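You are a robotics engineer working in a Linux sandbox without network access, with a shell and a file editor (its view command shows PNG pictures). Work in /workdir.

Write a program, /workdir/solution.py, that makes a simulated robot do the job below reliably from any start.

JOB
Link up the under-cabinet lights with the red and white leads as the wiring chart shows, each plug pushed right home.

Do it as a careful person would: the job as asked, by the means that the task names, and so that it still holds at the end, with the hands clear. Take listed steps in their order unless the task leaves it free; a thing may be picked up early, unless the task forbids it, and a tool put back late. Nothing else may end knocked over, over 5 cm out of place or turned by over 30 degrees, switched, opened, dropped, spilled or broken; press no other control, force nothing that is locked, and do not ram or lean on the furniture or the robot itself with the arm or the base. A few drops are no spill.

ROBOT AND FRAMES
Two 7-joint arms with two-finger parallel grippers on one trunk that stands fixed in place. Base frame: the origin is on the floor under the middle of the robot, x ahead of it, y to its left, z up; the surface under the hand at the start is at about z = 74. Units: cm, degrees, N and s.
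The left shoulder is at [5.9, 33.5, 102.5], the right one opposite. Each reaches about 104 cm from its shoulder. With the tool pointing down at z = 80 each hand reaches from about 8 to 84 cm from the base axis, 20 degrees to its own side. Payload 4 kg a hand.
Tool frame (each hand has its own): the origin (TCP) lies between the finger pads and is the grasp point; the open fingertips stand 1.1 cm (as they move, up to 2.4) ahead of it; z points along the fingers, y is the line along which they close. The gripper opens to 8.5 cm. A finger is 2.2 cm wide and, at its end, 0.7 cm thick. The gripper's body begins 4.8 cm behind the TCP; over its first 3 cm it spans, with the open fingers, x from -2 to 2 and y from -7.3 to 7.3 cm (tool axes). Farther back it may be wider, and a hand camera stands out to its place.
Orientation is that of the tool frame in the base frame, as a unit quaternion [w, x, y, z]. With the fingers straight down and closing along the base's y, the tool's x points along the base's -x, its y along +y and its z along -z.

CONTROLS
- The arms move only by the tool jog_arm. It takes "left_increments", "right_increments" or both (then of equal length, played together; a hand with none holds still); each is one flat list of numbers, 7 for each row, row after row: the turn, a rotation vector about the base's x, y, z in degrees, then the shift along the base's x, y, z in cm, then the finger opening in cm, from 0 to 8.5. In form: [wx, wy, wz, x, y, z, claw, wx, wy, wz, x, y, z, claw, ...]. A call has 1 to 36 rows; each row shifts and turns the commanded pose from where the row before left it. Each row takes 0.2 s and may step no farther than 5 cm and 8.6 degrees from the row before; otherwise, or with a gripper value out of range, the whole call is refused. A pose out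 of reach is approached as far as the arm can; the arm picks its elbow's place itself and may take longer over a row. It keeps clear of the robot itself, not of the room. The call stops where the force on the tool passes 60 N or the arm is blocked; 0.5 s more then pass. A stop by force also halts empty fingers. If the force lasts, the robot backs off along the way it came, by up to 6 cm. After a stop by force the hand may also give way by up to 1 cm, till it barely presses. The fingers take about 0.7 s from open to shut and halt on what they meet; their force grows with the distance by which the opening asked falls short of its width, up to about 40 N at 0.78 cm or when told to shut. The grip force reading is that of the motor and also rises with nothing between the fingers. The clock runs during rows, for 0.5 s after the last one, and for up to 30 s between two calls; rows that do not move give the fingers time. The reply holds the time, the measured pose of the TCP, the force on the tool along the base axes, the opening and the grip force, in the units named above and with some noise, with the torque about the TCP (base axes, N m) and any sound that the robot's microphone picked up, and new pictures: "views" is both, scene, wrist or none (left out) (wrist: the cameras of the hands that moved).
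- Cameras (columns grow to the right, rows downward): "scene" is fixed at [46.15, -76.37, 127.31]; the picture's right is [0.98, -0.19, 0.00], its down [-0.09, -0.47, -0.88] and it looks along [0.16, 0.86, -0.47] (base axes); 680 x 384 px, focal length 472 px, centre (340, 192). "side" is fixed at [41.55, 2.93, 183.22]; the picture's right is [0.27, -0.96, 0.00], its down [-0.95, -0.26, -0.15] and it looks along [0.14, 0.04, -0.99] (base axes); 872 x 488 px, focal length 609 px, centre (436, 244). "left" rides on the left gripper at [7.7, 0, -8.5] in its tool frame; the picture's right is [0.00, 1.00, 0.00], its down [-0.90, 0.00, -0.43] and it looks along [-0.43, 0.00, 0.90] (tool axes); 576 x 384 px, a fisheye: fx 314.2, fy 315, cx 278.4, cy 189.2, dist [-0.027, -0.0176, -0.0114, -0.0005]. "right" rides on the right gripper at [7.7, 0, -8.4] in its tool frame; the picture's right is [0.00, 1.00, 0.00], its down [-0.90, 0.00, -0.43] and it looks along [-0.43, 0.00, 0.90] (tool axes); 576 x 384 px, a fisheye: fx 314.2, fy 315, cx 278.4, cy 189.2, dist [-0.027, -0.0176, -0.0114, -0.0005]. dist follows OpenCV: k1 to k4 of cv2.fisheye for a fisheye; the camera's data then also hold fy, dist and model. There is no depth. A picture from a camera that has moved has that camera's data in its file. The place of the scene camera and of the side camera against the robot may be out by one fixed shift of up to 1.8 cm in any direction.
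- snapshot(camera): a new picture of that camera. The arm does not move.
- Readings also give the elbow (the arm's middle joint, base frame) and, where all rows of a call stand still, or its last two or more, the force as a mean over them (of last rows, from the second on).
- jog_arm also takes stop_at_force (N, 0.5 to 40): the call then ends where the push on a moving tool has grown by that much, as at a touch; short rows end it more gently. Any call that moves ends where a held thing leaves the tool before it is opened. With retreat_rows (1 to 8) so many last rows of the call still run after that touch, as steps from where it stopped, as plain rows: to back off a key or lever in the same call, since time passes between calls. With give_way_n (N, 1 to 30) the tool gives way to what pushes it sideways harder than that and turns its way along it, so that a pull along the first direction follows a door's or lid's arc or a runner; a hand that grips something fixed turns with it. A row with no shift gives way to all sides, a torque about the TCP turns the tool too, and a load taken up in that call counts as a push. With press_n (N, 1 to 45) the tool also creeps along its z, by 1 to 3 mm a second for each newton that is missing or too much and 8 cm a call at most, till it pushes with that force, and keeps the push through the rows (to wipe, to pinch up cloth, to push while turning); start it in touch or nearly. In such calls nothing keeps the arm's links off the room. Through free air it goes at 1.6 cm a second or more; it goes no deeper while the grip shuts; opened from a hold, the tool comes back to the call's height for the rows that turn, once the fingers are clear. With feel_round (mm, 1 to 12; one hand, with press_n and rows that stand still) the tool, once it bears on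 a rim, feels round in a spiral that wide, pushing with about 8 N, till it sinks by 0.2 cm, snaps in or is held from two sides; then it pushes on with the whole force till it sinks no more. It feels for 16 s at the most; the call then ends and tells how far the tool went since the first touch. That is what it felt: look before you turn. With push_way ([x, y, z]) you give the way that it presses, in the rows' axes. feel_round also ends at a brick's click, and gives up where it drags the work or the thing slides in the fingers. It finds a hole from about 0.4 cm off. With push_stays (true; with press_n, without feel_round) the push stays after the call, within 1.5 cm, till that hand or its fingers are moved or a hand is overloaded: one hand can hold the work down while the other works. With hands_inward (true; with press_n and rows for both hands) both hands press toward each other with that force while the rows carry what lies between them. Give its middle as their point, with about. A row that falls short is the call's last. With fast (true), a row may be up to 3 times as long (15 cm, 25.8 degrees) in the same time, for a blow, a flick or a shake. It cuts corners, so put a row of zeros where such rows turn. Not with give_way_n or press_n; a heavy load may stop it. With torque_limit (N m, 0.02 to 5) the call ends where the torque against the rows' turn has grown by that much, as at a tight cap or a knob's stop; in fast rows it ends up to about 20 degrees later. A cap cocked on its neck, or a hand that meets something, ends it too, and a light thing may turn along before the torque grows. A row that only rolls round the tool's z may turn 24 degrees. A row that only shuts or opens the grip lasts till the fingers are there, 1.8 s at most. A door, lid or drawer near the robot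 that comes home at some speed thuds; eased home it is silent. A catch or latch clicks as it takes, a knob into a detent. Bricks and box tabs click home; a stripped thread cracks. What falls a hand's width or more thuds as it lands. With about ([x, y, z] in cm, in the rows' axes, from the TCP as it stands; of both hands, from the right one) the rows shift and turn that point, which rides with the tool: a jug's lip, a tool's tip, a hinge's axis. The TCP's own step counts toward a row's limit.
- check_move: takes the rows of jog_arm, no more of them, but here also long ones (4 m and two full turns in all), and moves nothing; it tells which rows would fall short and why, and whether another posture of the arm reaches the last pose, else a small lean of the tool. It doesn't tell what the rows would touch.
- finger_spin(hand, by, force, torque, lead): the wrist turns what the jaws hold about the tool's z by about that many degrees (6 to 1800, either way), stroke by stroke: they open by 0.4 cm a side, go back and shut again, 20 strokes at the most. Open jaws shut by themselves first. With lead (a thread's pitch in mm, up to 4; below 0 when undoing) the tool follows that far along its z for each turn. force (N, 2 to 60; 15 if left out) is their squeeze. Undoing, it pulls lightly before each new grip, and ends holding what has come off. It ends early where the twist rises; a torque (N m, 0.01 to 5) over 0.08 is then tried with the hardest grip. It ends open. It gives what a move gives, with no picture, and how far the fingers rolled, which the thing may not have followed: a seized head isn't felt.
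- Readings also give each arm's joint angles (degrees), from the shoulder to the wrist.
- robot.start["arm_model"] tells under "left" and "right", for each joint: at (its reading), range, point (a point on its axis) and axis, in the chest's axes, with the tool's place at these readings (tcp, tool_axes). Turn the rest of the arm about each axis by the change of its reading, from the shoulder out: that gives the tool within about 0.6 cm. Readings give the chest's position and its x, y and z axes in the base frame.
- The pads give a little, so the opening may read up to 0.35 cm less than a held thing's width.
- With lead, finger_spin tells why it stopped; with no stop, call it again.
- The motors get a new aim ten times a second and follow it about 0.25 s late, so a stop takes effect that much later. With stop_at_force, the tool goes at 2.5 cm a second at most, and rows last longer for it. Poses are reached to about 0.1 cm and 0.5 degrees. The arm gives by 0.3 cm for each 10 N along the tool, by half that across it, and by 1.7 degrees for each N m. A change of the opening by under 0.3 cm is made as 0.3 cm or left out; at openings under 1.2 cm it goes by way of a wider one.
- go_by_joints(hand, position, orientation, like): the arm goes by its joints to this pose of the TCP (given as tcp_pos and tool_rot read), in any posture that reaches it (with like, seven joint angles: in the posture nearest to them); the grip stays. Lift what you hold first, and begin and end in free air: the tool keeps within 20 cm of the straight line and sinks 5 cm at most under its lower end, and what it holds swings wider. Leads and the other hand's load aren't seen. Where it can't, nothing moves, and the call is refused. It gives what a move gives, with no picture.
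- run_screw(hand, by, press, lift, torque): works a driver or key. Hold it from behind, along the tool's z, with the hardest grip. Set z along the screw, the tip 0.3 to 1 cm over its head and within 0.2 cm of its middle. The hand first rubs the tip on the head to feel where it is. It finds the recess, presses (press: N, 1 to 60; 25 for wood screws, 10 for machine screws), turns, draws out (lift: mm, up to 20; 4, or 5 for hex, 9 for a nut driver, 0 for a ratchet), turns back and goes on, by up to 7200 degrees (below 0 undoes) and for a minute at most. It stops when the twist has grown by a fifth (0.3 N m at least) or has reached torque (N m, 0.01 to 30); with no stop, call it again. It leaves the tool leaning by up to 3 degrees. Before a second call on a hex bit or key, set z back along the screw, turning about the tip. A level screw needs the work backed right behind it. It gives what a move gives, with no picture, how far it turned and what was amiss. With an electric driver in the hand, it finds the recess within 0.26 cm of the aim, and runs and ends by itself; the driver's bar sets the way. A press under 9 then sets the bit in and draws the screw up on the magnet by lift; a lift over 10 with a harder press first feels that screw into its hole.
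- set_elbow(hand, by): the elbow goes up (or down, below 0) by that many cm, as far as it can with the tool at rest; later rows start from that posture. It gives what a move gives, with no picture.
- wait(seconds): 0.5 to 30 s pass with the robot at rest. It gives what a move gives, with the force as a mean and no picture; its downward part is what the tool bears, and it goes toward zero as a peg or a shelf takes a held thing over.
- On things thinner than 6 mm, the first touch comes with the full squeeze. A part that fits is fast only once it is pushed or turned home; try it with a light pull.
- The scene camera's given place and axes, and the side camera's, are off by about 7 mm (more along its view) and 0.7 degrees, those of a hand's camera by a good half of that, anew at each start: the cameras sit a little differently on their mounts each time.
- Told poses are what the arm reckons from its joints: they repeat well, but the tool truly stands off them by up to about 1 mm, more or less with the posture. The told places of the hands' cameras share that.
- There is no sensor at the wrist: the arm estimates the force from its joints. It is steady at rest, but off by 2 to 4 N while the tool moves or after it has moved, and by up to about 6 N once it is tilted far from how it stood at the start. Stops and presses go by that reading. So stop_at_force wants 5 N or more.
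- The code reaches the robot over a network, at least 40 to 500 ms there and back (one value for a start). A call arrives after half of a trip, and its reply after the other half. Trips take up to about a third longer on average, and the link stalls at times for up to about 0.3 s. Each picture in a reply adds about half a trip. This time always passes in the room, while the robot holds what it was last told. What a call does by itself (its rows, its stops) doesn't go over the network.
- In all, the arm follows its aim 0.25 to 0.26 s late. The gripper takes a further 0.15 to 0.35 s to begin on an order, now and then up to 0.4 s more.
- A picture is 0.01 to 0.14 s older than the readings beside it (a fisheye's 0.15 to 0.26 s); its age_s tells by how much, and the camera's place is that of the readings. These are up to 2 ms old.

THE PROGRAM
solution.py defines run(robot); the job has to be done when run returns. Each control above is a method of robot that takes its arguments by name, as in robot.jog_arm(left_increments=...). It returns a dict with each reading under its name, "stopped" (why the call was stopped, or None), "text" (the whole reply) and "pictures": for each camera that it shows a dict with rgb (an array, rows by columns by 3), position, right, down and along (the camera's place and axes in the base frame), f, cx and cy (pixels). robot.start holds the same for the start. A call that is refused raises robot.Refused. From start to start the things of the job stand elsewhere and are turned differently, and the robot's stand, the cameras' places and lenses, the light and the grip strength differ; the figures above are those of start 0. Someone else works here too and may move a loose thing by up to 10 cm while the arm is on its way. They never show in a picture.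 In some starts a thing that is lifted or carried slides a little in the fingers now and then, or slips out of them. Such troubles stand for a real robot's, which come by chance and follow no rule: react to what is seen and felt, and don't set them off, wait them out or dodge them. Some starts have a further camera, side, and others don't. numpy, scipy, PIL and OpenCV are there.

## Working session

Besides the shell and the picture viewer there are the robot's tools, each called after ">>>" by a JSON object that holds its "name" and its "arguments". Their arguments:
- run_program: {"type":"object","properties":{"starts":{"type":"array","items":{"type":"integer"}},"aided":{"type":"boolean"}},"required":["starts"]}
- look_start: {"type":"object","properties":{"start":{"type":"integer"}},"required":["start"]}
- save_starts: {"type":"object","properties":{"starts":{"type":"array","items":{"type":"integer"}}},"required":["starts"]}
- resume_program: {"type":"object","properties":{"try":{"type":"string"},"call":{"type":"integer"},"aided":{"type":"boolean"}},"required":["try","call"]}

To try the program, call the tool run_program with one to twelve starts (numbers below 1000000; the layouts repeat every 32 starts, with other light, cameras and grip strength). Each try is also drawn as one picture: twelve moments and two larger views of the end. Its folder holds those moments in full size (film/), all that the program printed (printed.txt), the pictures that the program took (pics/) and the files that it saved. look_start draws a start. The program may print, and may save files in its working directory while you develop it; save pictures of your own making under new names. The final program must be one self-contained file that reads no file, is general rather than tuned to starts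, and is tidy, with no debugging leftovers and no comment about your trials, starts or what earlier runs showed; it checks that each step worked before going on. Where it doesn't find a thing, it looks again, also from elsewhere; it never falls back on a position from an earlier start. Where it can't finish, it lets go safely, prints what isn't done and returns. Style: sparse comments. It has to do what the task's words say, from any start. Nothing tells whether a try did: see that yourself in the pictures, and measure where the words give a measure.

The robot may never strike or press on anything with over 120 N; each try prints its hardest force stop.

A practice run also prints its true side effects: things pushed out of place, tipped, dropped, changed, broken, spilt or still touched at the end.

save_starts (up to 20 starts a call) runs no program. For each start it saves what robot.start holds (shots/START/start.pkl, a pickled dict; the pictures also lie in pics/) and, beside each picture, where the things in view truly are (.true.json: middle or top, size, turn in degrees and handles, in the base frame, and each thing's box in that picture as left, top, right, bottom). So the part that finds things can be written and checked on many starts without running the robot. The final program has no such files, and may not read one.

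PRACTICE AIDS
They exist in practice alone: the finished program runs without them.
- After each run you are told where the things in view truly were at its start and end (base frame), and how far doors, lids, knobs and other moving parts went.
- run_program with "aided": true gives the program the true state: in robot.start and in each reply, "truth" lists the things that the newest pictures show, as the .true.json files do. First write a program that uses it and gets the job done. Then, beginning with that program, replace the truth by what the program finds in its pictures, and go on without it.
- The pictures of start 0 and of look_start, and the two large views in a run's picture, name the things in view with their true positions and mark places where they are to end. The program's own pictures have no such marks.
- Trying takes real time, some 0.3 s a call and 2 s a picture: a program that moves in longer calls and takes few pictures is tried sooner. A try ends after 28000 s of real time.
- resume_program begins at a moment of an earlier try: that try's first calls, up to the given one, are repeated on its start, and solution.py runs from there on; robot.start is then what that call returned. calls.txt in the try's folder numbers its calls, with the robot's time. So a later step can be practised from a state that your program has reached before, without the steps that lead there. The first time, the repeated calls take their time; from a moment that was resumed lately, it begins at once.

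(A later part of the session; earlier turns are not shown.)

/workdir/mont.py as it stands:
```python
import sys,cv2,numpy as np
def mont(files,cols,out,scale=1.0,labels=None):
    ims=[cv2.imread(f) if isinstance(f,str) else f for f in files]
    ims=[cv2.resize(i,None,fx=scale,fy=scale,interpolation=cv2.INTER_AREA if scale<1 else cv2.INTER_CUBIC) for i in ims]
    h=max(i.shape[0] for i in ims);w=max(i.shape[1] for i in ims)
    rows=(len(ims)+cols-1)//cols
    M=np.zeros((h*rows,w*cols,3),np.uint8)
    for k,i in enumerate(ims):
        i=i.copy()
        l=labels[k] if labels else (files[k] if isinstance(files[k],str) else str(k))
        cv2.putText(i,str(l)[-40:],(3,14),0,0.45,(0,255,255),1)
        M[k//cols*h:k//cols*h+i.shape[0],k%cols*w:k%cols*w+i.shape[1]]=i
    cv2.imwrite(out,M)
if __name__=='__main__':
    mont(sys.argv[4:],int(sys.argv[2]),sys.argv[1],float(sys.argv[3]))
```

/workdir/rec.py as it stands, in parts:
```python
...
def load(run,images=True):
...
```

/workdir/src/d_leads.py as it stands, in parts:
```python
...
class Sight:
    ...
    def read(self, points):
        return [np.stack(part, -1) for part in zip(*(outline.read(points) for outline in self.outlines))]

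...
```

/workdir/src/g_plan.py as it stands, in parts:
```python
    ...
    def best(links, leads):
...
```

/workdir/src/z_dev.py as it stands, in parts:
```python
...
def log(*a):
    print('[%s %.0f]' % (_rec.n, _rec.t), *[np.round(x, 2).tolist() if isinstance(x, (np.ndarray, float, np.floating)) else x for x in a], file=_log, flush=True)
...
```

View /workdir/v/a.png

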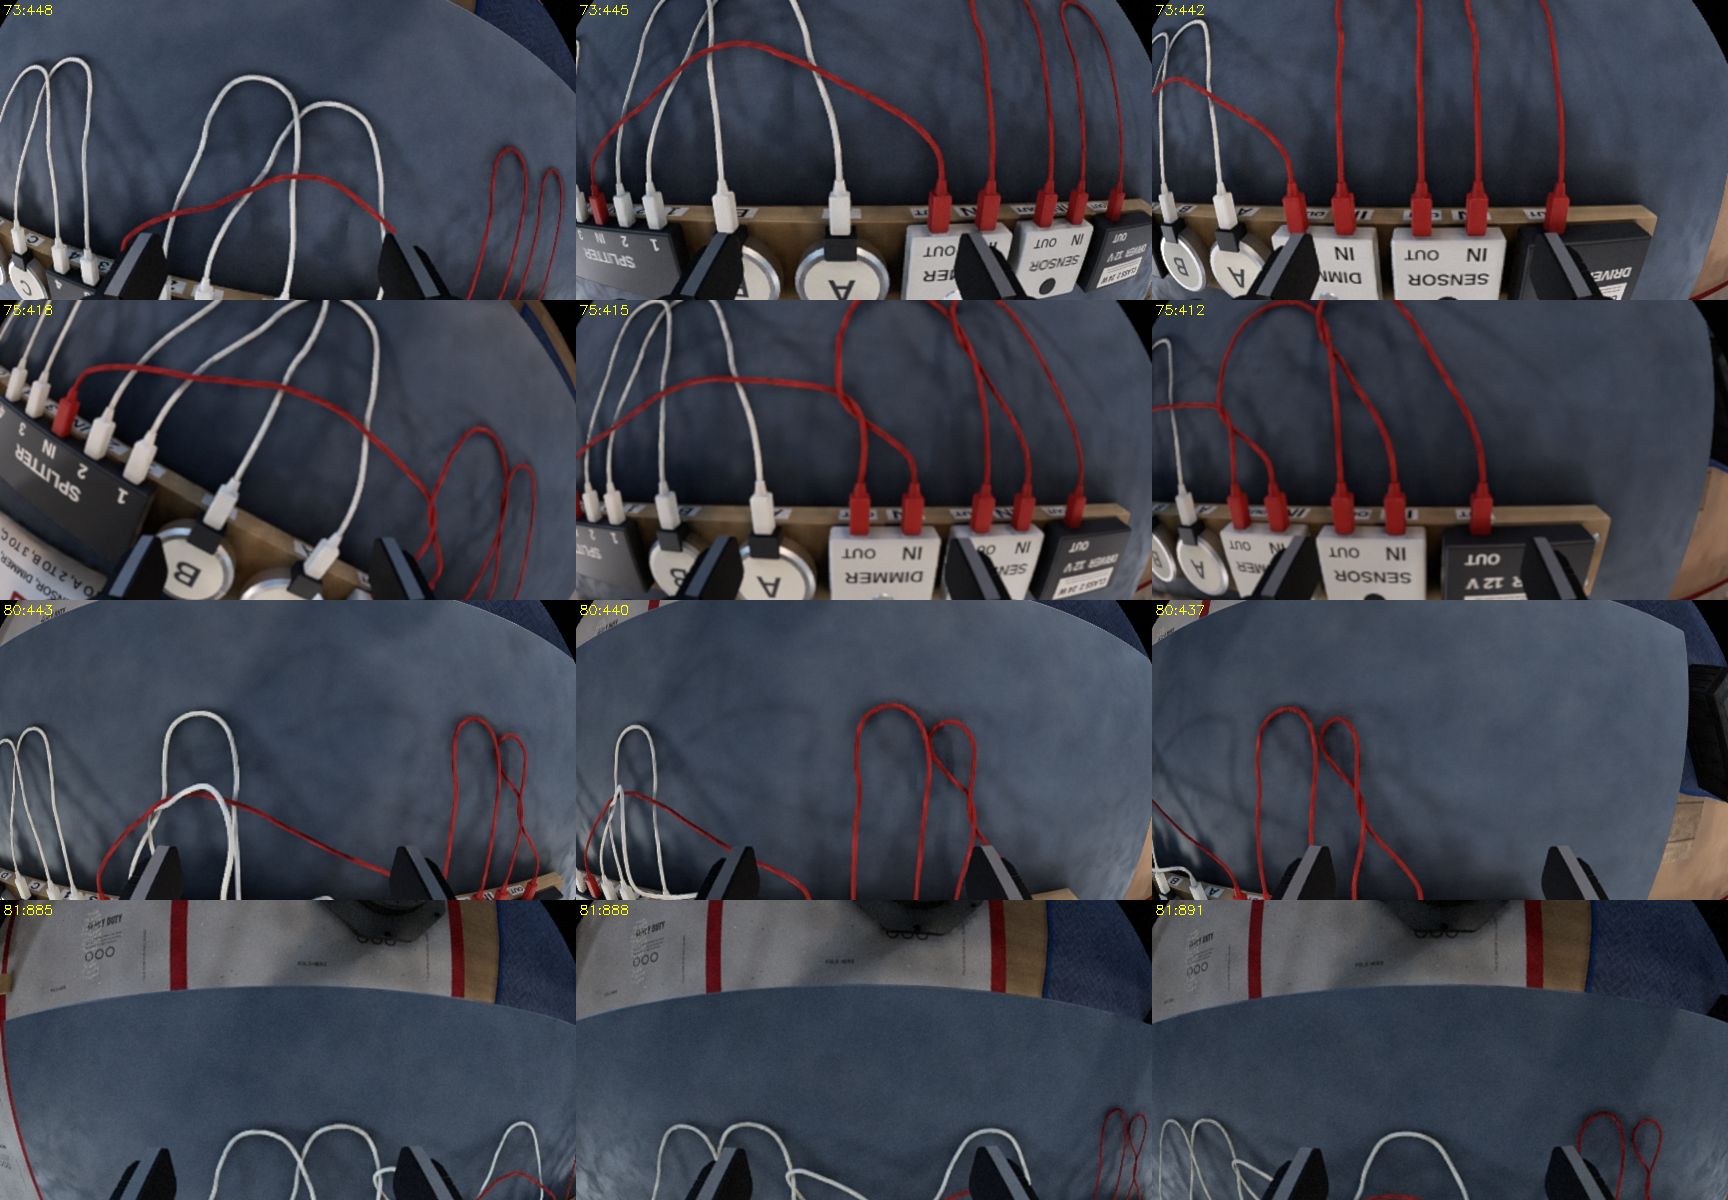

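```bash
cd /workdir && grep -v "trace\| go \[\|SIGHT\|STEP\|pushed\|carried\|TAKE" runs/018_start79/log.txt | awk -F'[][ ]' '($2>=160 && $2<=240) || ($2>=300 && $2<=350) || ($2>=385 && $2<=455)' | cut -c1-420
```

```text
[160 510] found [('w', 65.18, 3.98, 0.65, -10.86, 0.03), ('w', 62.32, -8.61, 0.65, -31.89, 0.03), ('w', 59.92, -12.78, 0.65, -27.93, 0.03), ('w', 63.99, -17.89, 0.65, 19.09, 0.03), ('w', 64.74, -22.08, 0.65, 19.14, 0.03), ('w', 61.91, -28.84, 0.65, -9.54, 0.03), ('w', 61.32, -33.6, 0.65, -12.44, 0.05)] gone 0 loose 9  doubtful []
[160 510] pairs [(64.7, -22.1, 1, 99), (64.0, -17.9, 0, 99), (59.9, -12.8, 4, 98), (61.9, -28.8, 5, 99), (62.3, -8.6, 2, 98), (61.3, -33.6, 3, 99), (65.2, 4.0, 7, 98), (71.3, -4.7, 6, 98)]
[166 535] found [('w', 65.23, 4.02, 0.65, -14.92, 0.06)] gone 0 loose 9  doubtful []
[166 535] CONNECT light A [65.23, 4.02, 74.59] -14.92 0.0 best 0.0 
[178 570] SEATED light A True
[184 589] found [('w', 62.39, -8.61, 0.65, -30.52, 0.04), ('w', 59.93, -12.76, 0.65, -32.08, 0.04)] gone 1 loose 7 TALLY doubtful []
[184 589] CONNECT light B [62.39, -8.61, 74.59] -30.52 0.0 best 0.0 
[196 627] SEATED light B True
[210 670] found [('w', 60.16, -12.8, 0.65, -47.57, 0.03), ('w', 63.98, -17.88, 0.65, 19.53, 0.03), ('w', 64.74, -22.08, 0.65, 19.64, 0.04), ('w', 61.92, -28.85, 0.65, -6.93, 0.04), ('w', 61.31, -33.58, 0.65, -12.55, 0.06)] gone 1 loose 6 TALLY doubtful []
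[234 739] found [('r', 60.04, 15.32, 0.65, 35.17, 0.08), ('r', 64.65, 13.71, 0.65, 37.7, 0.1), ('w', 60.17, -12.79, 0.65, -47.63, 0.03), ('w', 63.99, -17.88, 0.65, 19.56, 0.03), ('w', 64.77, -22.06, 0.65, 15.78, 0.03), ('w', 61.9, -28.83, 0.65, -9.23, 0.03), ('w', 61.33, -33.59, 0.65, -12.18, 0.05)] gone 0 loose 7  doubtful []
[234 739] pairs [(64.7, 13.7, 1, 99), (60.0, 15.3, 0, 99)]
[234 739] pairs [(64.8, -22.1, 1, 99), (64.0, -17.9, 0, 99), (60.2, -12.8, 5, 99), (61.9, -28.8, 4, 99), (61.3, -33.6, 3, 99), (71.3, 1.7, 2, 99)]
[240 769] found [('w', 60.13, -12.74, 0.65, -47.26, 0.04), ('w', 63.96, -17.88, 0.65, 19.16, 0.04)] gone 0 loose 7  doubtful []
[240 769] CONNECT splitter 2 [60.13, -12.74, 74.59] -47.26 0.0 best 0.0 
[300 948] found [('r', 60.04, 15.31, 0.65, 37.09, 0.04), ('r', 64.67, 13.72, 0.65, 39.98, 0.04)] gone 0 loose 4  doubtful []
[300 948] CONNECT splitter IN [64.67, 13.72, 74.59] 39.98 0.0 best 0.25 
[312 992] SEATED splitter IN True
[324 1029] found [('r', 61.36, 15.99, 0.65, 78.22, 0.03)] gone 2 loose 2 TALLY doubtful []
[349 1102] found [('r', 61.34, 15.97, 0.65, 76.61, 0.06), ('w', 62.0, -28.2, 0.65, -26.97, 0.07), ('w', 61.31, -33.6, 0.65, -12.22, 0.08)] gone 0 loose 3  doubtful []
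[349 1102] pairs [(61.3, 16.0, 1, 99), (71.3, -11.9, 0, 99)]
[349 1102] pairs [(62.0, -28.2, 1, 99), (61.3, -33.6, 0, 99)]
[392 1235] found [('w', 64.23, -23.39, 0.71, 9.99, 0.05)] gone 1 loose 1  doubtful []
[392 1235] pairs [(64.2, -23.4, 1, 99), (71.3, -33.5, 0, 99)]
[397 1250] found [('w', 64.21, -23.4, 0.71, 13.69, 0.06)] gone 0 loose 1  doubtful []
[397 1250] CONNECT splitter 4 [64.21, -23.4, 74.65] 13.69 -5.13 best 2.9 
[405 1274] found [('w', 64.24, -23.41, 0.65, 13.16, 0.06)] gone 0 loose 1  doubtful []
[405 1274] pairs [(64.2, -23.4, 1, 99), (71.3, -33.5, 0, 99)]
[405 1274] by body 2.9 by cord 1.28
[406 1274] DRAG [64.24, -23.41, 74.59] [-10.66, -4.62, -0.0] 0.48 10.3
[422 1324] found [] gone 1 loose 0 TALLY doubtful []
[446 1393] found [('w', 43.17, -42.11, 0.65, 149.78, 0.07)] gone 0 loose 1  doubtful []
[446 1393] pairs []
[446 1393] pairs [(43.2, -42.1, 1, 99), (71.3, -33.5, 0, 99)]
[452 1413] found [('w', 43.21, -42.12, 0.65, 153.1, 0.06)] gone 0 loose 1  doubtful []
[452 1413] CONNECT splitter 4 [43.21, -42.12, 74.59] 153.1 0.0 best 0.0 
```

```bash
cd /workdir; grep -n "DRAG" -A8 runs/018_start79/log.txt | cut -c1-220 | head -12; cat pm.py
```

```text
587:[406 1274] DRAG [64.24, -23.41, 74.59] [-10.66, -4.62, -0.0] 0.48 10.3
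588-[406 1274] TAKE right [55.03, -27.44, 76.85, 42.99, 0.0, 0.0] open 2.0 cost 0.48 lean 0 flip 0 
589-[407 1280] right go [55.03, -27.44, 83.85, 42.99, 0.0, 0.0] off [0.04, 0.0, 0.02, 0.29, -0.0, 0.0] F [-2.0, -0.1, 1.1] w 1.99  
590-[408 1281] right go [55.03, -27.44, 82.35, 42.99, 0.0, 0.0] off [-0.07, 0.04, -0.05, 0.29, -0.0, 0.0] F [-1.8, -0.3, 1.5] w 1.99  
591-[409 1285] right go [55.03, -27.44, 76.85, 42.99, 0.0, 0.0] off [-0.03, -0.01, -0.02, 0.29, 0.04, 0.11] F [-3.0, -0.8, 1.1] w 1.99 {'stop_at_force': 10} 
592-[410 1287] right go [55.03, -27.44, 76.85, 42.99, 0.0, 0.0] off [-0.02, -0.03, 0.01, 0.29, -0.0, 0.0] F [-3.0, -0.8, 1.1] w 0.24  
593-[411 1294] right go [45.83, -32.21, 76.76, 23.41, 0.0, 0.0] off [0.29, 0.18, 0.15, 0.36, 0.36, 0.04] F [1.8, 1.8, 3.0] w 0.24 {'stop_at_force': 10} 
594-[412 1298] right go [46.12, -32.03, 76.91, 23.77, 0.36, 0.04] off [0.19, 0.07, 0.0, -0.11, 0.22, -0.05] F [-0.9, -0.6, 1.8] w 1.97  
595-[413 1299] right go [46.1, -32.04, 78.91, 23.77, 0.36, 0.04] off [-0.28, -0.2, -0.17, -0.11, -0.2, 0.16] F [-3.3, 0.4, -0.2] w 1.97  
"pm.py RUN COLS SCALE calls(n, a-b, n:cam)... [crop=x0,y0,x1,y1]"
import sys,rec,cv2
from mont import mont
R=rec.load(sys.argv[1],False);fs=[];ls=[];crop=None
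for a in sys.argv[4:]:
    if a.startswith('crop='):crop=list(map(int,a[5:].split(',')));continue
    n,_,c=a.partition(':')
    lo,_,hi=n.partition('-')
    for k in range(int(lo),int(hi or lo)+1):
        if k in R and isinstance(R[k][2],dict):
          for cam,p in R[k][2]['pictures'].items():
            if (cam==c if c else cam in('left','right')) and 'file' in p: fs.append(cv2.imread(p['file']));ls.append(f'{k} {cam}')
if crop:fs=[f[crop[1]:crop[3],crop[0]:crop[2]] for f in fs]
mont(fs,int(sys.argv[2]),'v/a.png',float(sys.argv[3]),ls)
```

```bash
cd /workdir && cat src/b_batten.py src/c_sight.py
```

```text
class Batten:
    """x, y, z are the middle of the row of sockets; plugs go in along `into`."""

    def __init__(self, x, y, z, yaw):
        self.middle, self.yaw = np.array([x, y, z]), yaw
        self.into, self.along = heading(yaw), heading(yaw + 90)
        self.table = z - SOCKET_HEIGHT

    def at(self, back, along, up=0.0):
        return self.middle - back * self.into + along * self.along + up * UP

    def socket(self, name):
        return self.at(0, SOCKETS[name])

    def gap(self, points):
        return (self.middle - points) @ self.into

    def offset(self, points):
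        return (points - self.middle) @ self.along


def guess_batten(views):
    """Rough poses, likeliest first, from the row of white labels on the wooden front."""
    step = 0.4
    xs, ys = np.arange(52, 92, step), np.arange(-70, 70, step)
    s = np.arange(-42, 42, step)
    labels = np.abs(s[:, None] - np.array(list(SOCKETS.values()))).min(1) < LABEL_WIDTH / 2
    pattern = np.where(labels, -1.0 / labels.sum(), 1.0 / (~labels).sum()).astype(np.float32)[None]
    even = np.full_like(pattern, 1.0 / len(s))
    looks = []
    for view in views:
        r, g, b = np.moveaxis(cv2.GaussianBlur(view.rgb.astype(np.float32), (0, 0), 0.8), -1, 0)
        warm = (np.minimum(r, 1.3 * g) + g - 2 * b) / (r + g + b + 30)
        looks.append(np.dstack([np.clip(warm, -0.1, 0.25), np.log(r + g + b + 30)]))
    found = []
    for yaw in np.arange(-20, 20.1, 0.8):
        grid = xs[:, None, None] * heading(yaw) + ys[None, :, None] * heading(yaw + 90)
        total = 0
        for view, look in zip(views, looks):
            front = view.project(grid + (TABLE_GUESS + LABEL_HEIGHT) * UP)
            floor = view.project(grid + TABLE_GUESS * UP - 1.5 * heading(yaw))
            seen = view.inside(front) & view.inside(floor)
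            on, before = sample(look, front), sample(look, floor)
            rise = np.clip(on - before, 0, [0.25, 0.6]).astype(np.float32) * seen[..., None]
            warm = np.ascontiguousarray(rise[..., 0] - 0.12 * seen)
            score = cv2.matchTemplate(warm.astype(np.float32), pattern, cv2.TM_CCORR)
            score += 0.2 * cv2.matchTemplate(np.ascontiguousarray(rise[..., 1]), even, cv2.TM_CCORR)
            total = total + cv2.blur(score, (3, 3))
        for i, j in np.argwhere((total == ndimage.maximum_filter(total, 9)) & (total > 0.4 * total.max())):
            x, y, _ = (xs[i] + LABEL_PROUD) * heading(yaw) + (ys[j] - s[0]) * heading(yaw + 90)
            found.append((total[i, j], Batten(x, y, TABLE_GUESS + SOCKET_HEIGHT, yaw)))
    guesses = []
    for _, guess in sorted(found, key=lambda f: -f[0]):
        if all(length(guess.middle - other.middle) > 2 for other in guesses):
            guesses.append(guess)
    return guesses[:6]


SOCKET_PIXEL, SOCKET_PATCH = 0.04, 16


def socket_template(pale):
    g = np.arange(-SOCKET_PATCH, SOCKET_PATCH + 1) * SOCKET_PIXEL
    r = np.hypot(*np.meshgrid(g, g))
    edge = lambda d: np.clip(d / SOCKET_PIXEL + 0.5, 0, 1)
    image = edge(r - 0.31) if pale else 0.35 * edge(r - 0.29) + 0.65 * edge(np.minimum(r - 0.29, 0.39 - r))
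    return cv2.GaussianBlur(image.astype(np.float32), (0, 0), 1.3)


def spot_socket(view, batten, name, window):
    """Pixel of the middle of an empty socket within window cm of where it is expected, or None."""
    point, right = batten.socket(name), -batten.along
    pixel = view.project(point)
    scale = np.linalg.svd((view.project([point + 0.1 * right, point - 0.1 * UP]) - pixel) * 10)[1][1]
    if not view.inside(pixel, 15) or scale < 8:
        return None
    n = int(window / SOCKET_PIXEL) + SOCKET_PATCH
    g = np.arange(-n, n + 1) * SOCKET_PIXEL
    patch = sample(view.rgb, view.project(point + g[None, :, None] * right - g[:, None, None] * UP))
    pale = name.startswith(('sensor', 'dimmer'))
    score = cv2.matchTemplate(patch.astype(np.float32).mean(2), socket_template(pale), cv2.TM_CCOEFF_NORMED)
    i, j = np.unravel_index(score.argmax(), score.shape)
    if not (0 < i < len(score) - 1 and 0 < j < len(score) - 1) or score[i, j] < (0.9 if pale else 0.7):
        return None
    across = g[j + SOCKET_PATCH] + SOCKET_PIXEL * peak(*score[i, j - 1:j + 2])
    down = g[i + SOCKET_PATCH] + SOCKET_PIXEL * peak(*score[i - 1:i + 2, j])
    return view.project(point + across * right - down * UP)


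def calibrate(views, batten):
    """Fit the batten's pose and both camera mounts to the sockets seen. Returns them with the sightings per hand."""
    x = np.r_[batten.middle, batten.yaw, np.zeros(12)]
    prior = np.r_[[0.01] * 3, [0.6] * 3]

    def unpack(x):
        mounts = {'left': x[4:10], 'right': x[10:16]}
        for view in views:
            view.remount(mounts[view.hand])
        return Batten(*x[:4]), mounts

    def misses(x):
        guess = unpack(x)[0]
        return np.array([view.project(guess.socket(name)) - pixel for view, name, pixel in seen]).reshape(-1, 2)

    def residuals(x):
        return np.r_[misses(x).ravel(), 0.5 * x[4:10] / prior, 0.5 * x[10:16] / prior, (x[2] - batten.middle[2]) * 0.5]

    for window, loose in ((1.7, 8.0), (1.0, 2.0), (0.4, 0.7)):
        guess = unpack(x)[0]
        seen = [(view, name, spot_socket(view, guess, name, window)) for view in views for name in SOCKETS]
        seen = [s for s in seen if s[2] is not None]
        x = least_squares(residuals, x, loss='soft_l1', f_scale=loose, x_scale='jac').x
    good = length(misses(x)) < 2.0
    counts = {hand: sum(ok and s[0].hand == hand for ok, s in zip(good, seen)) for hand in SIDE}
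    return *unpack(x), counts




def fingertip(opening):
    """How far the fingertips stand ahead of the TCP."""
    return float(np.interp(opening, [1.3, 2.8, 4.5, 6.5, 8.5], [2.42, 2.35, 2.18, 1.78, 1.07]))


def box_points(low, high, counts):
    return np.array(list(itertools.product(*(np.linspace(a, b, n) for a, b, n in zip(low, high, counts)))))


class Outline:
    """The leads in one picture: how deep each pixel lies within one, which are red, and which tell anything."""

    def __init__(self, view, batten, tcp, axes, opening):
        self.view = view
        fine = cv2.resize(view.rgb, None, fx=2, fy=2, interpolation=cv2.INTER_CUBIC).astype(np.float32)
        r, g, _ = np.moveaxis(cv2.GaussianBlur(fine, (0, 0), 0.8), -1, 0)
        ground = cv2.medianBlur(np.ascontiguousarray(view.rgb[::2, ::2, 0]), 31)
        ground = cv2.resize(ground, r.shape[::-1]).astype(np.float32)
        brightest = max(np.percentile(g, 99.8), 170.0)
        red = r - 1.45 * g > 8
        shade = np.minimum(ground, cv2.erode(r, np.ones((15, 15))))
        lead = red | (r > np.maximum(shade + 0.24 * (brightest - shade), 1.08 * ground + 5))
        known = self.open_to_table(batten, tcp, axes, opening)
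        inside = cv2.distanceTransform((lead | ~known).astype(np.uint8), cv2.DIST_L2, 5)
        outside = cv2.distanceTransform((~lead & known).astype(np.uint8), cv2.DIST_L2, 5)
        depth = np.clip(128.5 + 4 * np.where(inside > 0, inside - 0.5, 0.5 - outside), 0, 255)
        self.maps = np.dstack([depth.astype(np.uint8)] + [np.uint8(255) * flag for flag in (known, red, lead & ~red)])

    def open_to_table(self, batten, tcp, axes, opening):
        view = self.view
        pixels = np.dstack(np.meshgrid(*(np.arange(n) for n in view.size))).astype(float)
        rays = view.ray(pixels)
        fall = np.maximum(-rays[..., 2:], 1e-3)
        hit = view.place + rays * (view.place[2] - batten.table) / fall
        known = (view.inside(pixels) & (batten.gap(hit) > LABEL_PROUD + 0.3) & (fall[..., 0] > 0.45)).astype(np.uint8)
        half, tip = opening / 2, fingertip(opening)
        parts = (((-1.25, half - 0.15, tip - 4.2), (1.25, half + 1.1, tip + 0.15)),
                 ((-1.25, half - 0.15, tip - 5.0), (1.25, half + 1.7, tip - 2.2)),
                 ((-1.7, half - 1.0, -8.0), (1.7, half + 3.3, tip - 4.3)),
                 ((-3.9, 0.0, -9.0), (3.9, 4.0, -6.3)))
        for side in (1, -1):
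            for low, high in parts:
                corners = view.project(tcp + (box_points(low, high, (3, 3, 3)) * [1, side, 1]) @ axes.T)
                corners = corners[length(corners - view.centre) < 450]
                if len(corners) > 2:
                    cv2.fillConvexPoly(known, cv2.convexHull(corners.astype(np.int32)), 0)
        return cv2.resize(known, None, fx=2, fy=2, interpolation=cv2.INTER_NEAREST) > 0

    def read(self, points):
        """At each point: its depth within a lead in cm (below 0 outside), whether that is known, red, white."""
        depth, known, red, white = np.moveaxis(sample(self.maps, self.view.project(points) * 2 + 0.5), -1, 0)
        scale = length(points - self.view.place) / (8 * self.view.focal[0])
        return (depth - 128.0) * scale, known == 255, red / np.float32(255), white / np.float32(255)
```

```bash
cd /workdir && python pm.py 018_start79 3 0.9 407 424-431 && python - <<'P'
import json,glob
for s in (0,5,13):
    for f in sorted(glob.glob(f'/workdir/shots/{s}/pics/*side*.true.json'))[:1]:
        d=json.load(open(f)); print(s,type(d), [ (t.get('name'),t.get('size')) for t in (d if isinstance(d,list) else d.get('things',[]))][:4])
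P
```

```text
0 <class 'dict'> [('link lead', None), ('barrel plug', [1.3, 1.3, 4.6]), ('barrel plug', [1.3, 1.3, 4.6]), ('link lead', None)]
5 <class 'dict'> [('link lead', None), ('barrel plug', [1.3, 1.3, 4.6]), ('barrel plug', [1.3, 1.3, 4.6]), ('link lead', None)]
13 <class 'dict'> [('link lead', None), ('barrel plug', [1.3, 1.3, 4.6]), ('barrel plug', [1.3, 1.3, 4.6]), ('link lead', None)]
```

View /workdir/v/a.png

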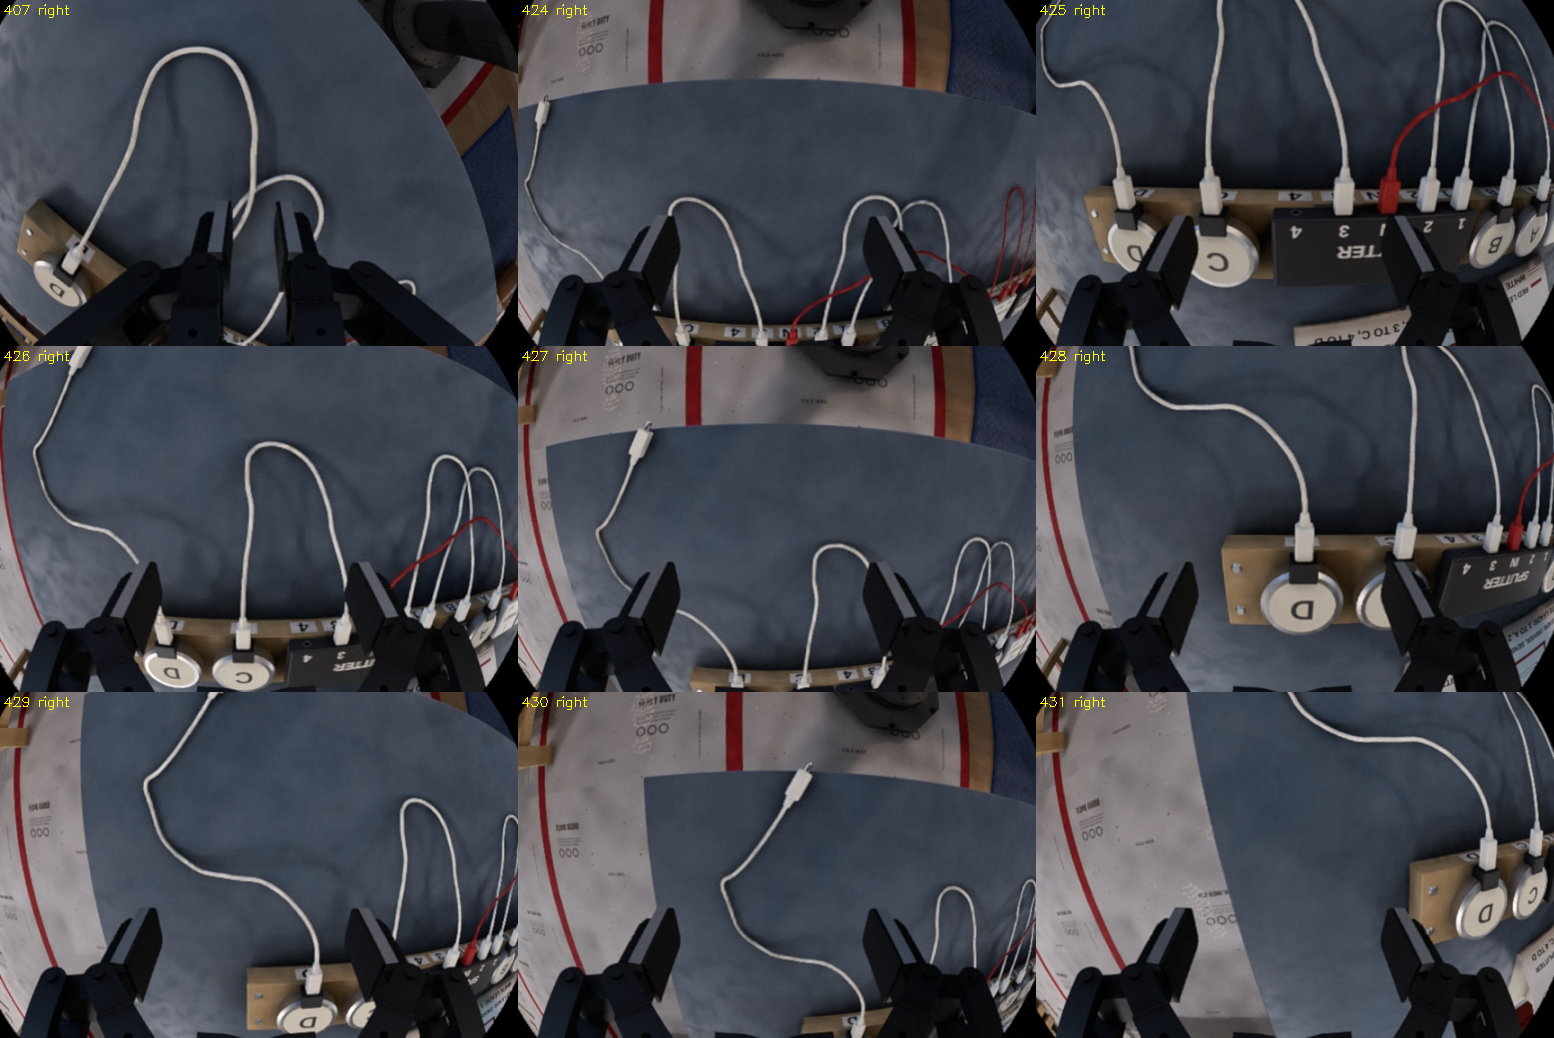

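```bash
cd /workdir
cat > drags.py <<'E'
import glob,re,sys,numpy as np
for d in sorted(glob.glob('runs/0*_start*/log.txt')):
    if d[5:8] < (sys.argv[1] if len(sys.argv)>1 else '008'): continue
    L=open(d).read().split('\n')
    for i,l in enumerate(L):
        m=re.match(r'\[(\d+) \d+\] (DRAG|NUDGE) (\[.*?\]) (\[.*?\]) (.*)',l)
        if not m: continue
        c=np.array(eval(m[3])); sh=eval(m[4])
        name=[x for x in L[:i] if 'CONNECT' in x][-1]; best=name.split('best')[1]; name=name.split('CONNECT ')[1].split(' [')[0]
        rest=L[i+1:]
        take=next((x for x in rest[:2] if 'TAKE' in x),None)
        if take is None: print(d[5:-8],m[1],m[2],'none'); continue
        at=eval(re.search(r'(\[[^\[]*?\]) open',take)[1])
        gos=[x for x in rest[:9] if 'stop_at_force' in x]
        g=gos[1] if len(gos)>1 else None
        goal=np.array(eval(re.search(r'go (\[.*?\])',g)[1]))+eval(re.search(r'off (\[.*?\])',g)[1]) if g else np.zeros(6)
        nxt=next((x for x in rest if 'CONNECT' in x),'')
        prs=[x for x in L[:i] if ' pairs ' in x][-1]
        seated='(71.' in prs
        print(d[5:-8],m[1],m[2][0],name,c[:2].round(0),'cost',best.strip(),'|',m[5],'| at',np.round(at[:2]),round(at[3]),'->',goal[:2].round(0),round(goal[3]),'STOP' if g and 'stopped' in g else '','S' if seated else '-','=>',re.sub(r', 7[\d.]+\]',']',nxt.split('CONNECT')[-1]))
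E
python drags.py 008
```

```text
008_start0 263 D light B [67. -1.] cost None | 17.3 | at [51.  7.] 3 -> [59. 22.] -27  - =>  light B [63.55, 5.77] -79.26 0.0 best 0.0
008_start0 665 D dimmer OUT [57. 14.] cost None | 4.3 | at [54. 17.] -35 -> [51. 23.] -55  - =>  dimmer OUT [54.85, 18.9] -42.93 0.0 best 0.0
008_start10 263 D dimmer IN [58. 26.] cost 3.23 | 4.3 | at [54. 25.] 4 -> [48. 26.] -4  - =>  dimmer IN [52.92, 25.38] -3.61 -0.0 best 0.0
008_start3 441 D splitter 1 [68. -1.] cost 7.88 | 16.3 | at [52. -0.] -13 -> [42. 12.] -26  - =>  light A [56.41, 7.93] -32.48 0.0 best 0.01
008_start7 374 D splitter 4 [ 58. -36.] cost 11.08 | 8.3 | at [ 56. -28.] -84 -> [ 45. -27.] -54  - =>  splitter 4 [49.41, -33.86] -78.23 0.0 best 0.0
010_start33 232 D splitter IN [67. 11.] cost 2.19 | 4.3 | at [63. 12.] -7 -> [57. 14.] -13  S =>  splitter IN [63.14, 9.5] -31.03 0.0 best 0.4
011_start38 278 D splitter IN [65.  5.] cost 4.65 | 5.3 | at [60.  5.] -6 -> [50.  6.] -4  S =>  splitter IN [56.16, 4.09] -17.25 0.0 best 0.09
011_start41 216 D light B [65.  2.] cost 4.47 | 3.3 | at [62.  1.] 25 -> [58. -2.] 31  - =>  light B [62.14, 0.41] 12.94 0.0 best 3.85
011_start41 242 D light B [62.  0.] cost 3.85 | 3.3 | at [59. -1.] 16 -> [54. -3.] 19  - =>  light C [65.69, -10.95] 27.74 0.0 best 0.0
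011_start44 327 D sensor IN [68. 38.] cost 4.53 | 10.3 | at [60. 32.] 25 -> [53. 42.] -5  S =>  sensor IN [64.03, 38.87] 15.0 0.0 best 0.0
011_start47 321 D splitter IN [66. 15.] cost 3.07 | 4.3 | at [64. 11.] 47 -> [51. 10.] 17  S =>  splitter IN [53.0, 7.07] 142.11 0.0 best 0.04
011_start47 396 D splitter 4 [ 65. -24.] cost 5.23 | 10.3 | at [ 55. -27.] 41 -> [ 54. -13.] 11  S =>  splitter 4 [53.18, -21.19] 47.3 5.59 best 0.03
011_start49 242 D splitter 2 [ 63. -25.] cost 11.29 | 5.3 | at [ 57. -24.] -23 -> [ 60. -15.] -53  S =>  splitter 2 [61.99, -19.54] -71.42 0.0 best 7.3
011_start49 330 D splitter 2 [ 62. -20.] cost 7.3 | 4.3 | at [ 60. -16.] -52 -> [ 52. -18.] -23  S =>  splitter 2 [56.93, -18.41] -2.62 -0.0 best 2.76
011_start49 368 D splitter 2 [ 57. -18.] cost 2.76 | 9.3 | at [ 49. -15.] -85 -> [ 45. -22.] -63 STOP S =>  splitter 2 [54.43, -21.52] 14.12 0.0 best 5.88
011_start49 406 D splitter 2 [ 54. -21.] cost 5.88 | 9.3 | at [ 46. -20.] -69 -> [ 43. -11.] -41  S =>  splitter 2 [54.46, -11.61] 46.25 0.0 best 3.22
011_start49 487 D splitter 2 [ 54. -11.] cost None | 12.3 | at [ 44. -16.] 21 -> [ 49. -30.] 51  S =>  splitter 2 [55.8, -15.24] 86.95 0.0 best 0.18
011_start49 661 D splitter 3 [ 68. -22.] cost 9.32 | 9.3 | at [ 60. -21.] 33 -> [ 52. -25.] 10  S =>  splitter 3 [59.47, -20.01] 21.78 0.0 best 0.0
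013_start40 193 D light B [61. 12.] cost None | 6.3 | at [58.  9.] 134 -> [49.  9.] 104  S =>  light B [60.54, 12.44] 14.23 0.0 best 0.0
013_start40 275 D light B [61. 12.] cost None | 3.3 | at [58. 11.] 53 -> [52. 10.] 23  S =>  light B [54.97, 11.94] 55.99 0.0 best 0.0
014_start49 30 D splitter 2 [ 63. -25.] cost 10.5 | 10.3 | at [ 54. -21.] -62 -> [ 59. -10.] -75  S =>  splitter 2 [63.95, -20.69] -56.02 0.0 best 8.25
014_start49 118 D splitter 2 [ 64. -21.] cost 8.25 | 11.3 | at [ 56. -13.] -46 -> [ 49. -23.] -16 STOP S =>  splitter 2 [57.74, -20.13] -32.06 0.0 best 0.0
014_start49 245 D splitter IN [66. -0.] cost 1.55 | 7.3 | at [59. -0.] -14 -> [48.  2.] -6  S =>  splitter IN [55.99, 0.15] -24.01 0.0 best 0.07
015_start51 365 D light B [67.  7.] cost 1.5 | 17.3 | at [53.  1.] 64 -> [41. 21.] 35  S =>  light B [67.55, 7.02] -10.3 0.0 best 2.05
015_start51 399 D light B [68.  7.] cost 2.05 | 14.3 | at [55.  4.] 56 -> [55.  3.] 56 STOP S =>  light B [67.06, 9.64] 17.79 0.0 best 1.4
015_start55 235 D light B [67.  2.] cost 4.5 | 18.3 | at [52. -7.] -94 -> [ 51. -11.] -114 STOP S =>  light B [64.35, 1.06] 42.36 0.0 best 6.71
015_start55 277 D light B [64.  1.] cost 6.71 | 15.3 | at [53. -9.] 48 -> [ 52. -15.] 51  S =>  light B [59.36, -2.06] 67.38 0.0 best 0.0
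015_start55 359 D splitter IN [63.  3.] cost 1.31 | 3.3 | at [60.  5.] -38 -> [52.  7.] -20  S =>  splitter IN [54.45, 3.91] -65.87 0.0 best 0.0
015_start56 306 D dimmer IN [70. 12.] cost None | 9.3 | at [61. 12.] -25 -> [53. 17.] -20 STOP S =>  dimmer IN [62.01, 12.64] -35.55 12.44 best 0.12
015_start56 423 D splitter 4 [ 63. -26.] cost 0.96 | 4.3 | at [ 59. -28.] 38 -> [ 50. -29.] 14  S =>  splitter 4 [53.35, -26.59] 49.55 0.0 best 0.0
015_start57 201 D dimmer OUT [65. 16.] cost 1.43 | 3.3 | at [63. 13.] 63 -> [61.  9.] 64  S =>  dimmer OUT [62.63, 12.21] 61.73 -11.74 best 0.0
015_start57 348 D splitter 3 [62. -9.] cost 1.54 | 10.3 | at [52. -7.] -1 -> [ 45. -15.] 19  - =>  light C [57.62, -22.21] -17.17 0.0 best 0.0
015_start61 130 D sensor IN [68. 43.] cost 0.43 | 9.3 | at [62. 36.] 37 -> [63. 27.] 67  S =>  sensor IN [67.61, 36.26] 46.63 0.0 best 0.07
015_start62 128 D sensor IN [58. 24.] cost 0.96 | 7.3 | at [53. 29.] 113 -> [49. 35.] 127  S =>  sensor IN [53.14, 27.85] -81.38 0.0 best 0.0
016_start51 26 N light B [67.  7.] cost 1.86 | 1.86 | at [66.  7.] -15 -> [65.  4.] -15  S =>  light B [69.24, 4.96] -2.15 -0.0 best 0.12 
018_start70 266 D splitter IN [65.  6.] cost 8.28 | 0.22 5.3 | at [60.  5.] -6 -> [50.  6.] -3  S =>  splitter IN [55.96, 4.39] -17.86 0.0 best 0.0 
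018_start73 210 D light B [65.  2.] cost 3.61 | 0.08 3.3 | at [62.  1.] 28 -> [56. -1.] 24  - =>  light B [60.78, 1.35] 17.73 0.11 best 0.91 
018_start75 241 N dimmer OUT [62. 16.] cost 0.01 covered | 0.01 | at [63. 16.] 141 -> [63. 19.] 141  S =>  dimmer OUT [64.48, 17.33] -37.22 0.0 best 0.0 
018_start78 219 D splitter IN [65. 10.] cost 3.28 covered | 0.12 4.3 | at [60. 11.] -8 -> [51. 11.] -6  S =>  splitter IN [54.76, 9.09] -42.01 0.0 best 0.0 
018_start79 406 D splitter 4 [ 64. -23.] cost 2.9 | 0.48 10.3 | at [ 55. -27.] 43 -> [ 46. -32.] 24  S =>  splitter 4 [43.21, -42.12] 153.1 0.0 best 0.0 
018_start81 233 D splitter 2 [ 62. -25.] cost 8.05 | 0.58 11.3 | at [ 53. -20.] -70 -> [55. -8.] -68  S =>  splitter 2 [60.32, -18.75] -72.42 -4.77 best 2.26 
018_start81 321 N splitter 2 [ 60. -19.] cost 2.26 | 8.33 | at [ 60. -19.] -96 -> [0. 0.] 0  S =>  splitter 2 [60.34, -18.74] -71.75 -6.25 best 2.09 
018_start81 355 D splitter 2 [ 60. -19.] cost 2.09 | 0.61 11.3 | at [55. -9.] -65 -> [ 47. -12.] -35  S =>  splitter 2 [45.07, -0.33] -141.53 0.0 best 0.03 
018_start81 465 D splitter 3 [ 61. -12.] cost 2.5 | 0.1 3.3 | at [ 60. -15.] -123 -> [ 56. -21.] -124 STOP S =>  splitter 3 [57.96, -17.94] 57.88 0.0 best 0.34 
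018_start81 576 N splitter IN [66.  0.] cost 0.52 covered | 0.52 | at [66.  0.] 3 -> [65.  3.] 3  S =>  splitter IN [66.75, 1.76] -12.61 0.0 best 5.42 
018_start81 610 D splitter IN [67.  2.] cost 5.42 | 0.18 5.3 | at [62.  3.] -15 -> [56.  4.] -11  S =>  splitter IN [63.26, -0.99] -39.61 0.0 best 3.48 
018_start81 642 D splitter IN [63. -1.] cost 3.48 | 0.12 4.3 | at [60.  2.] -38 -> [51.  2.] -16  S =>  splitter IN [54.45, -1.17] -47.84 0.0 best 0.0 
018_start82 203 D light B [ 65. -11.] cost 6.75 | 0.72 14.3 | at [52. -5.] -6 -> [ 45. -18.] 18  - =>  light B [56.39, -7.66] 43.73 -10.96 best 0.07 
```

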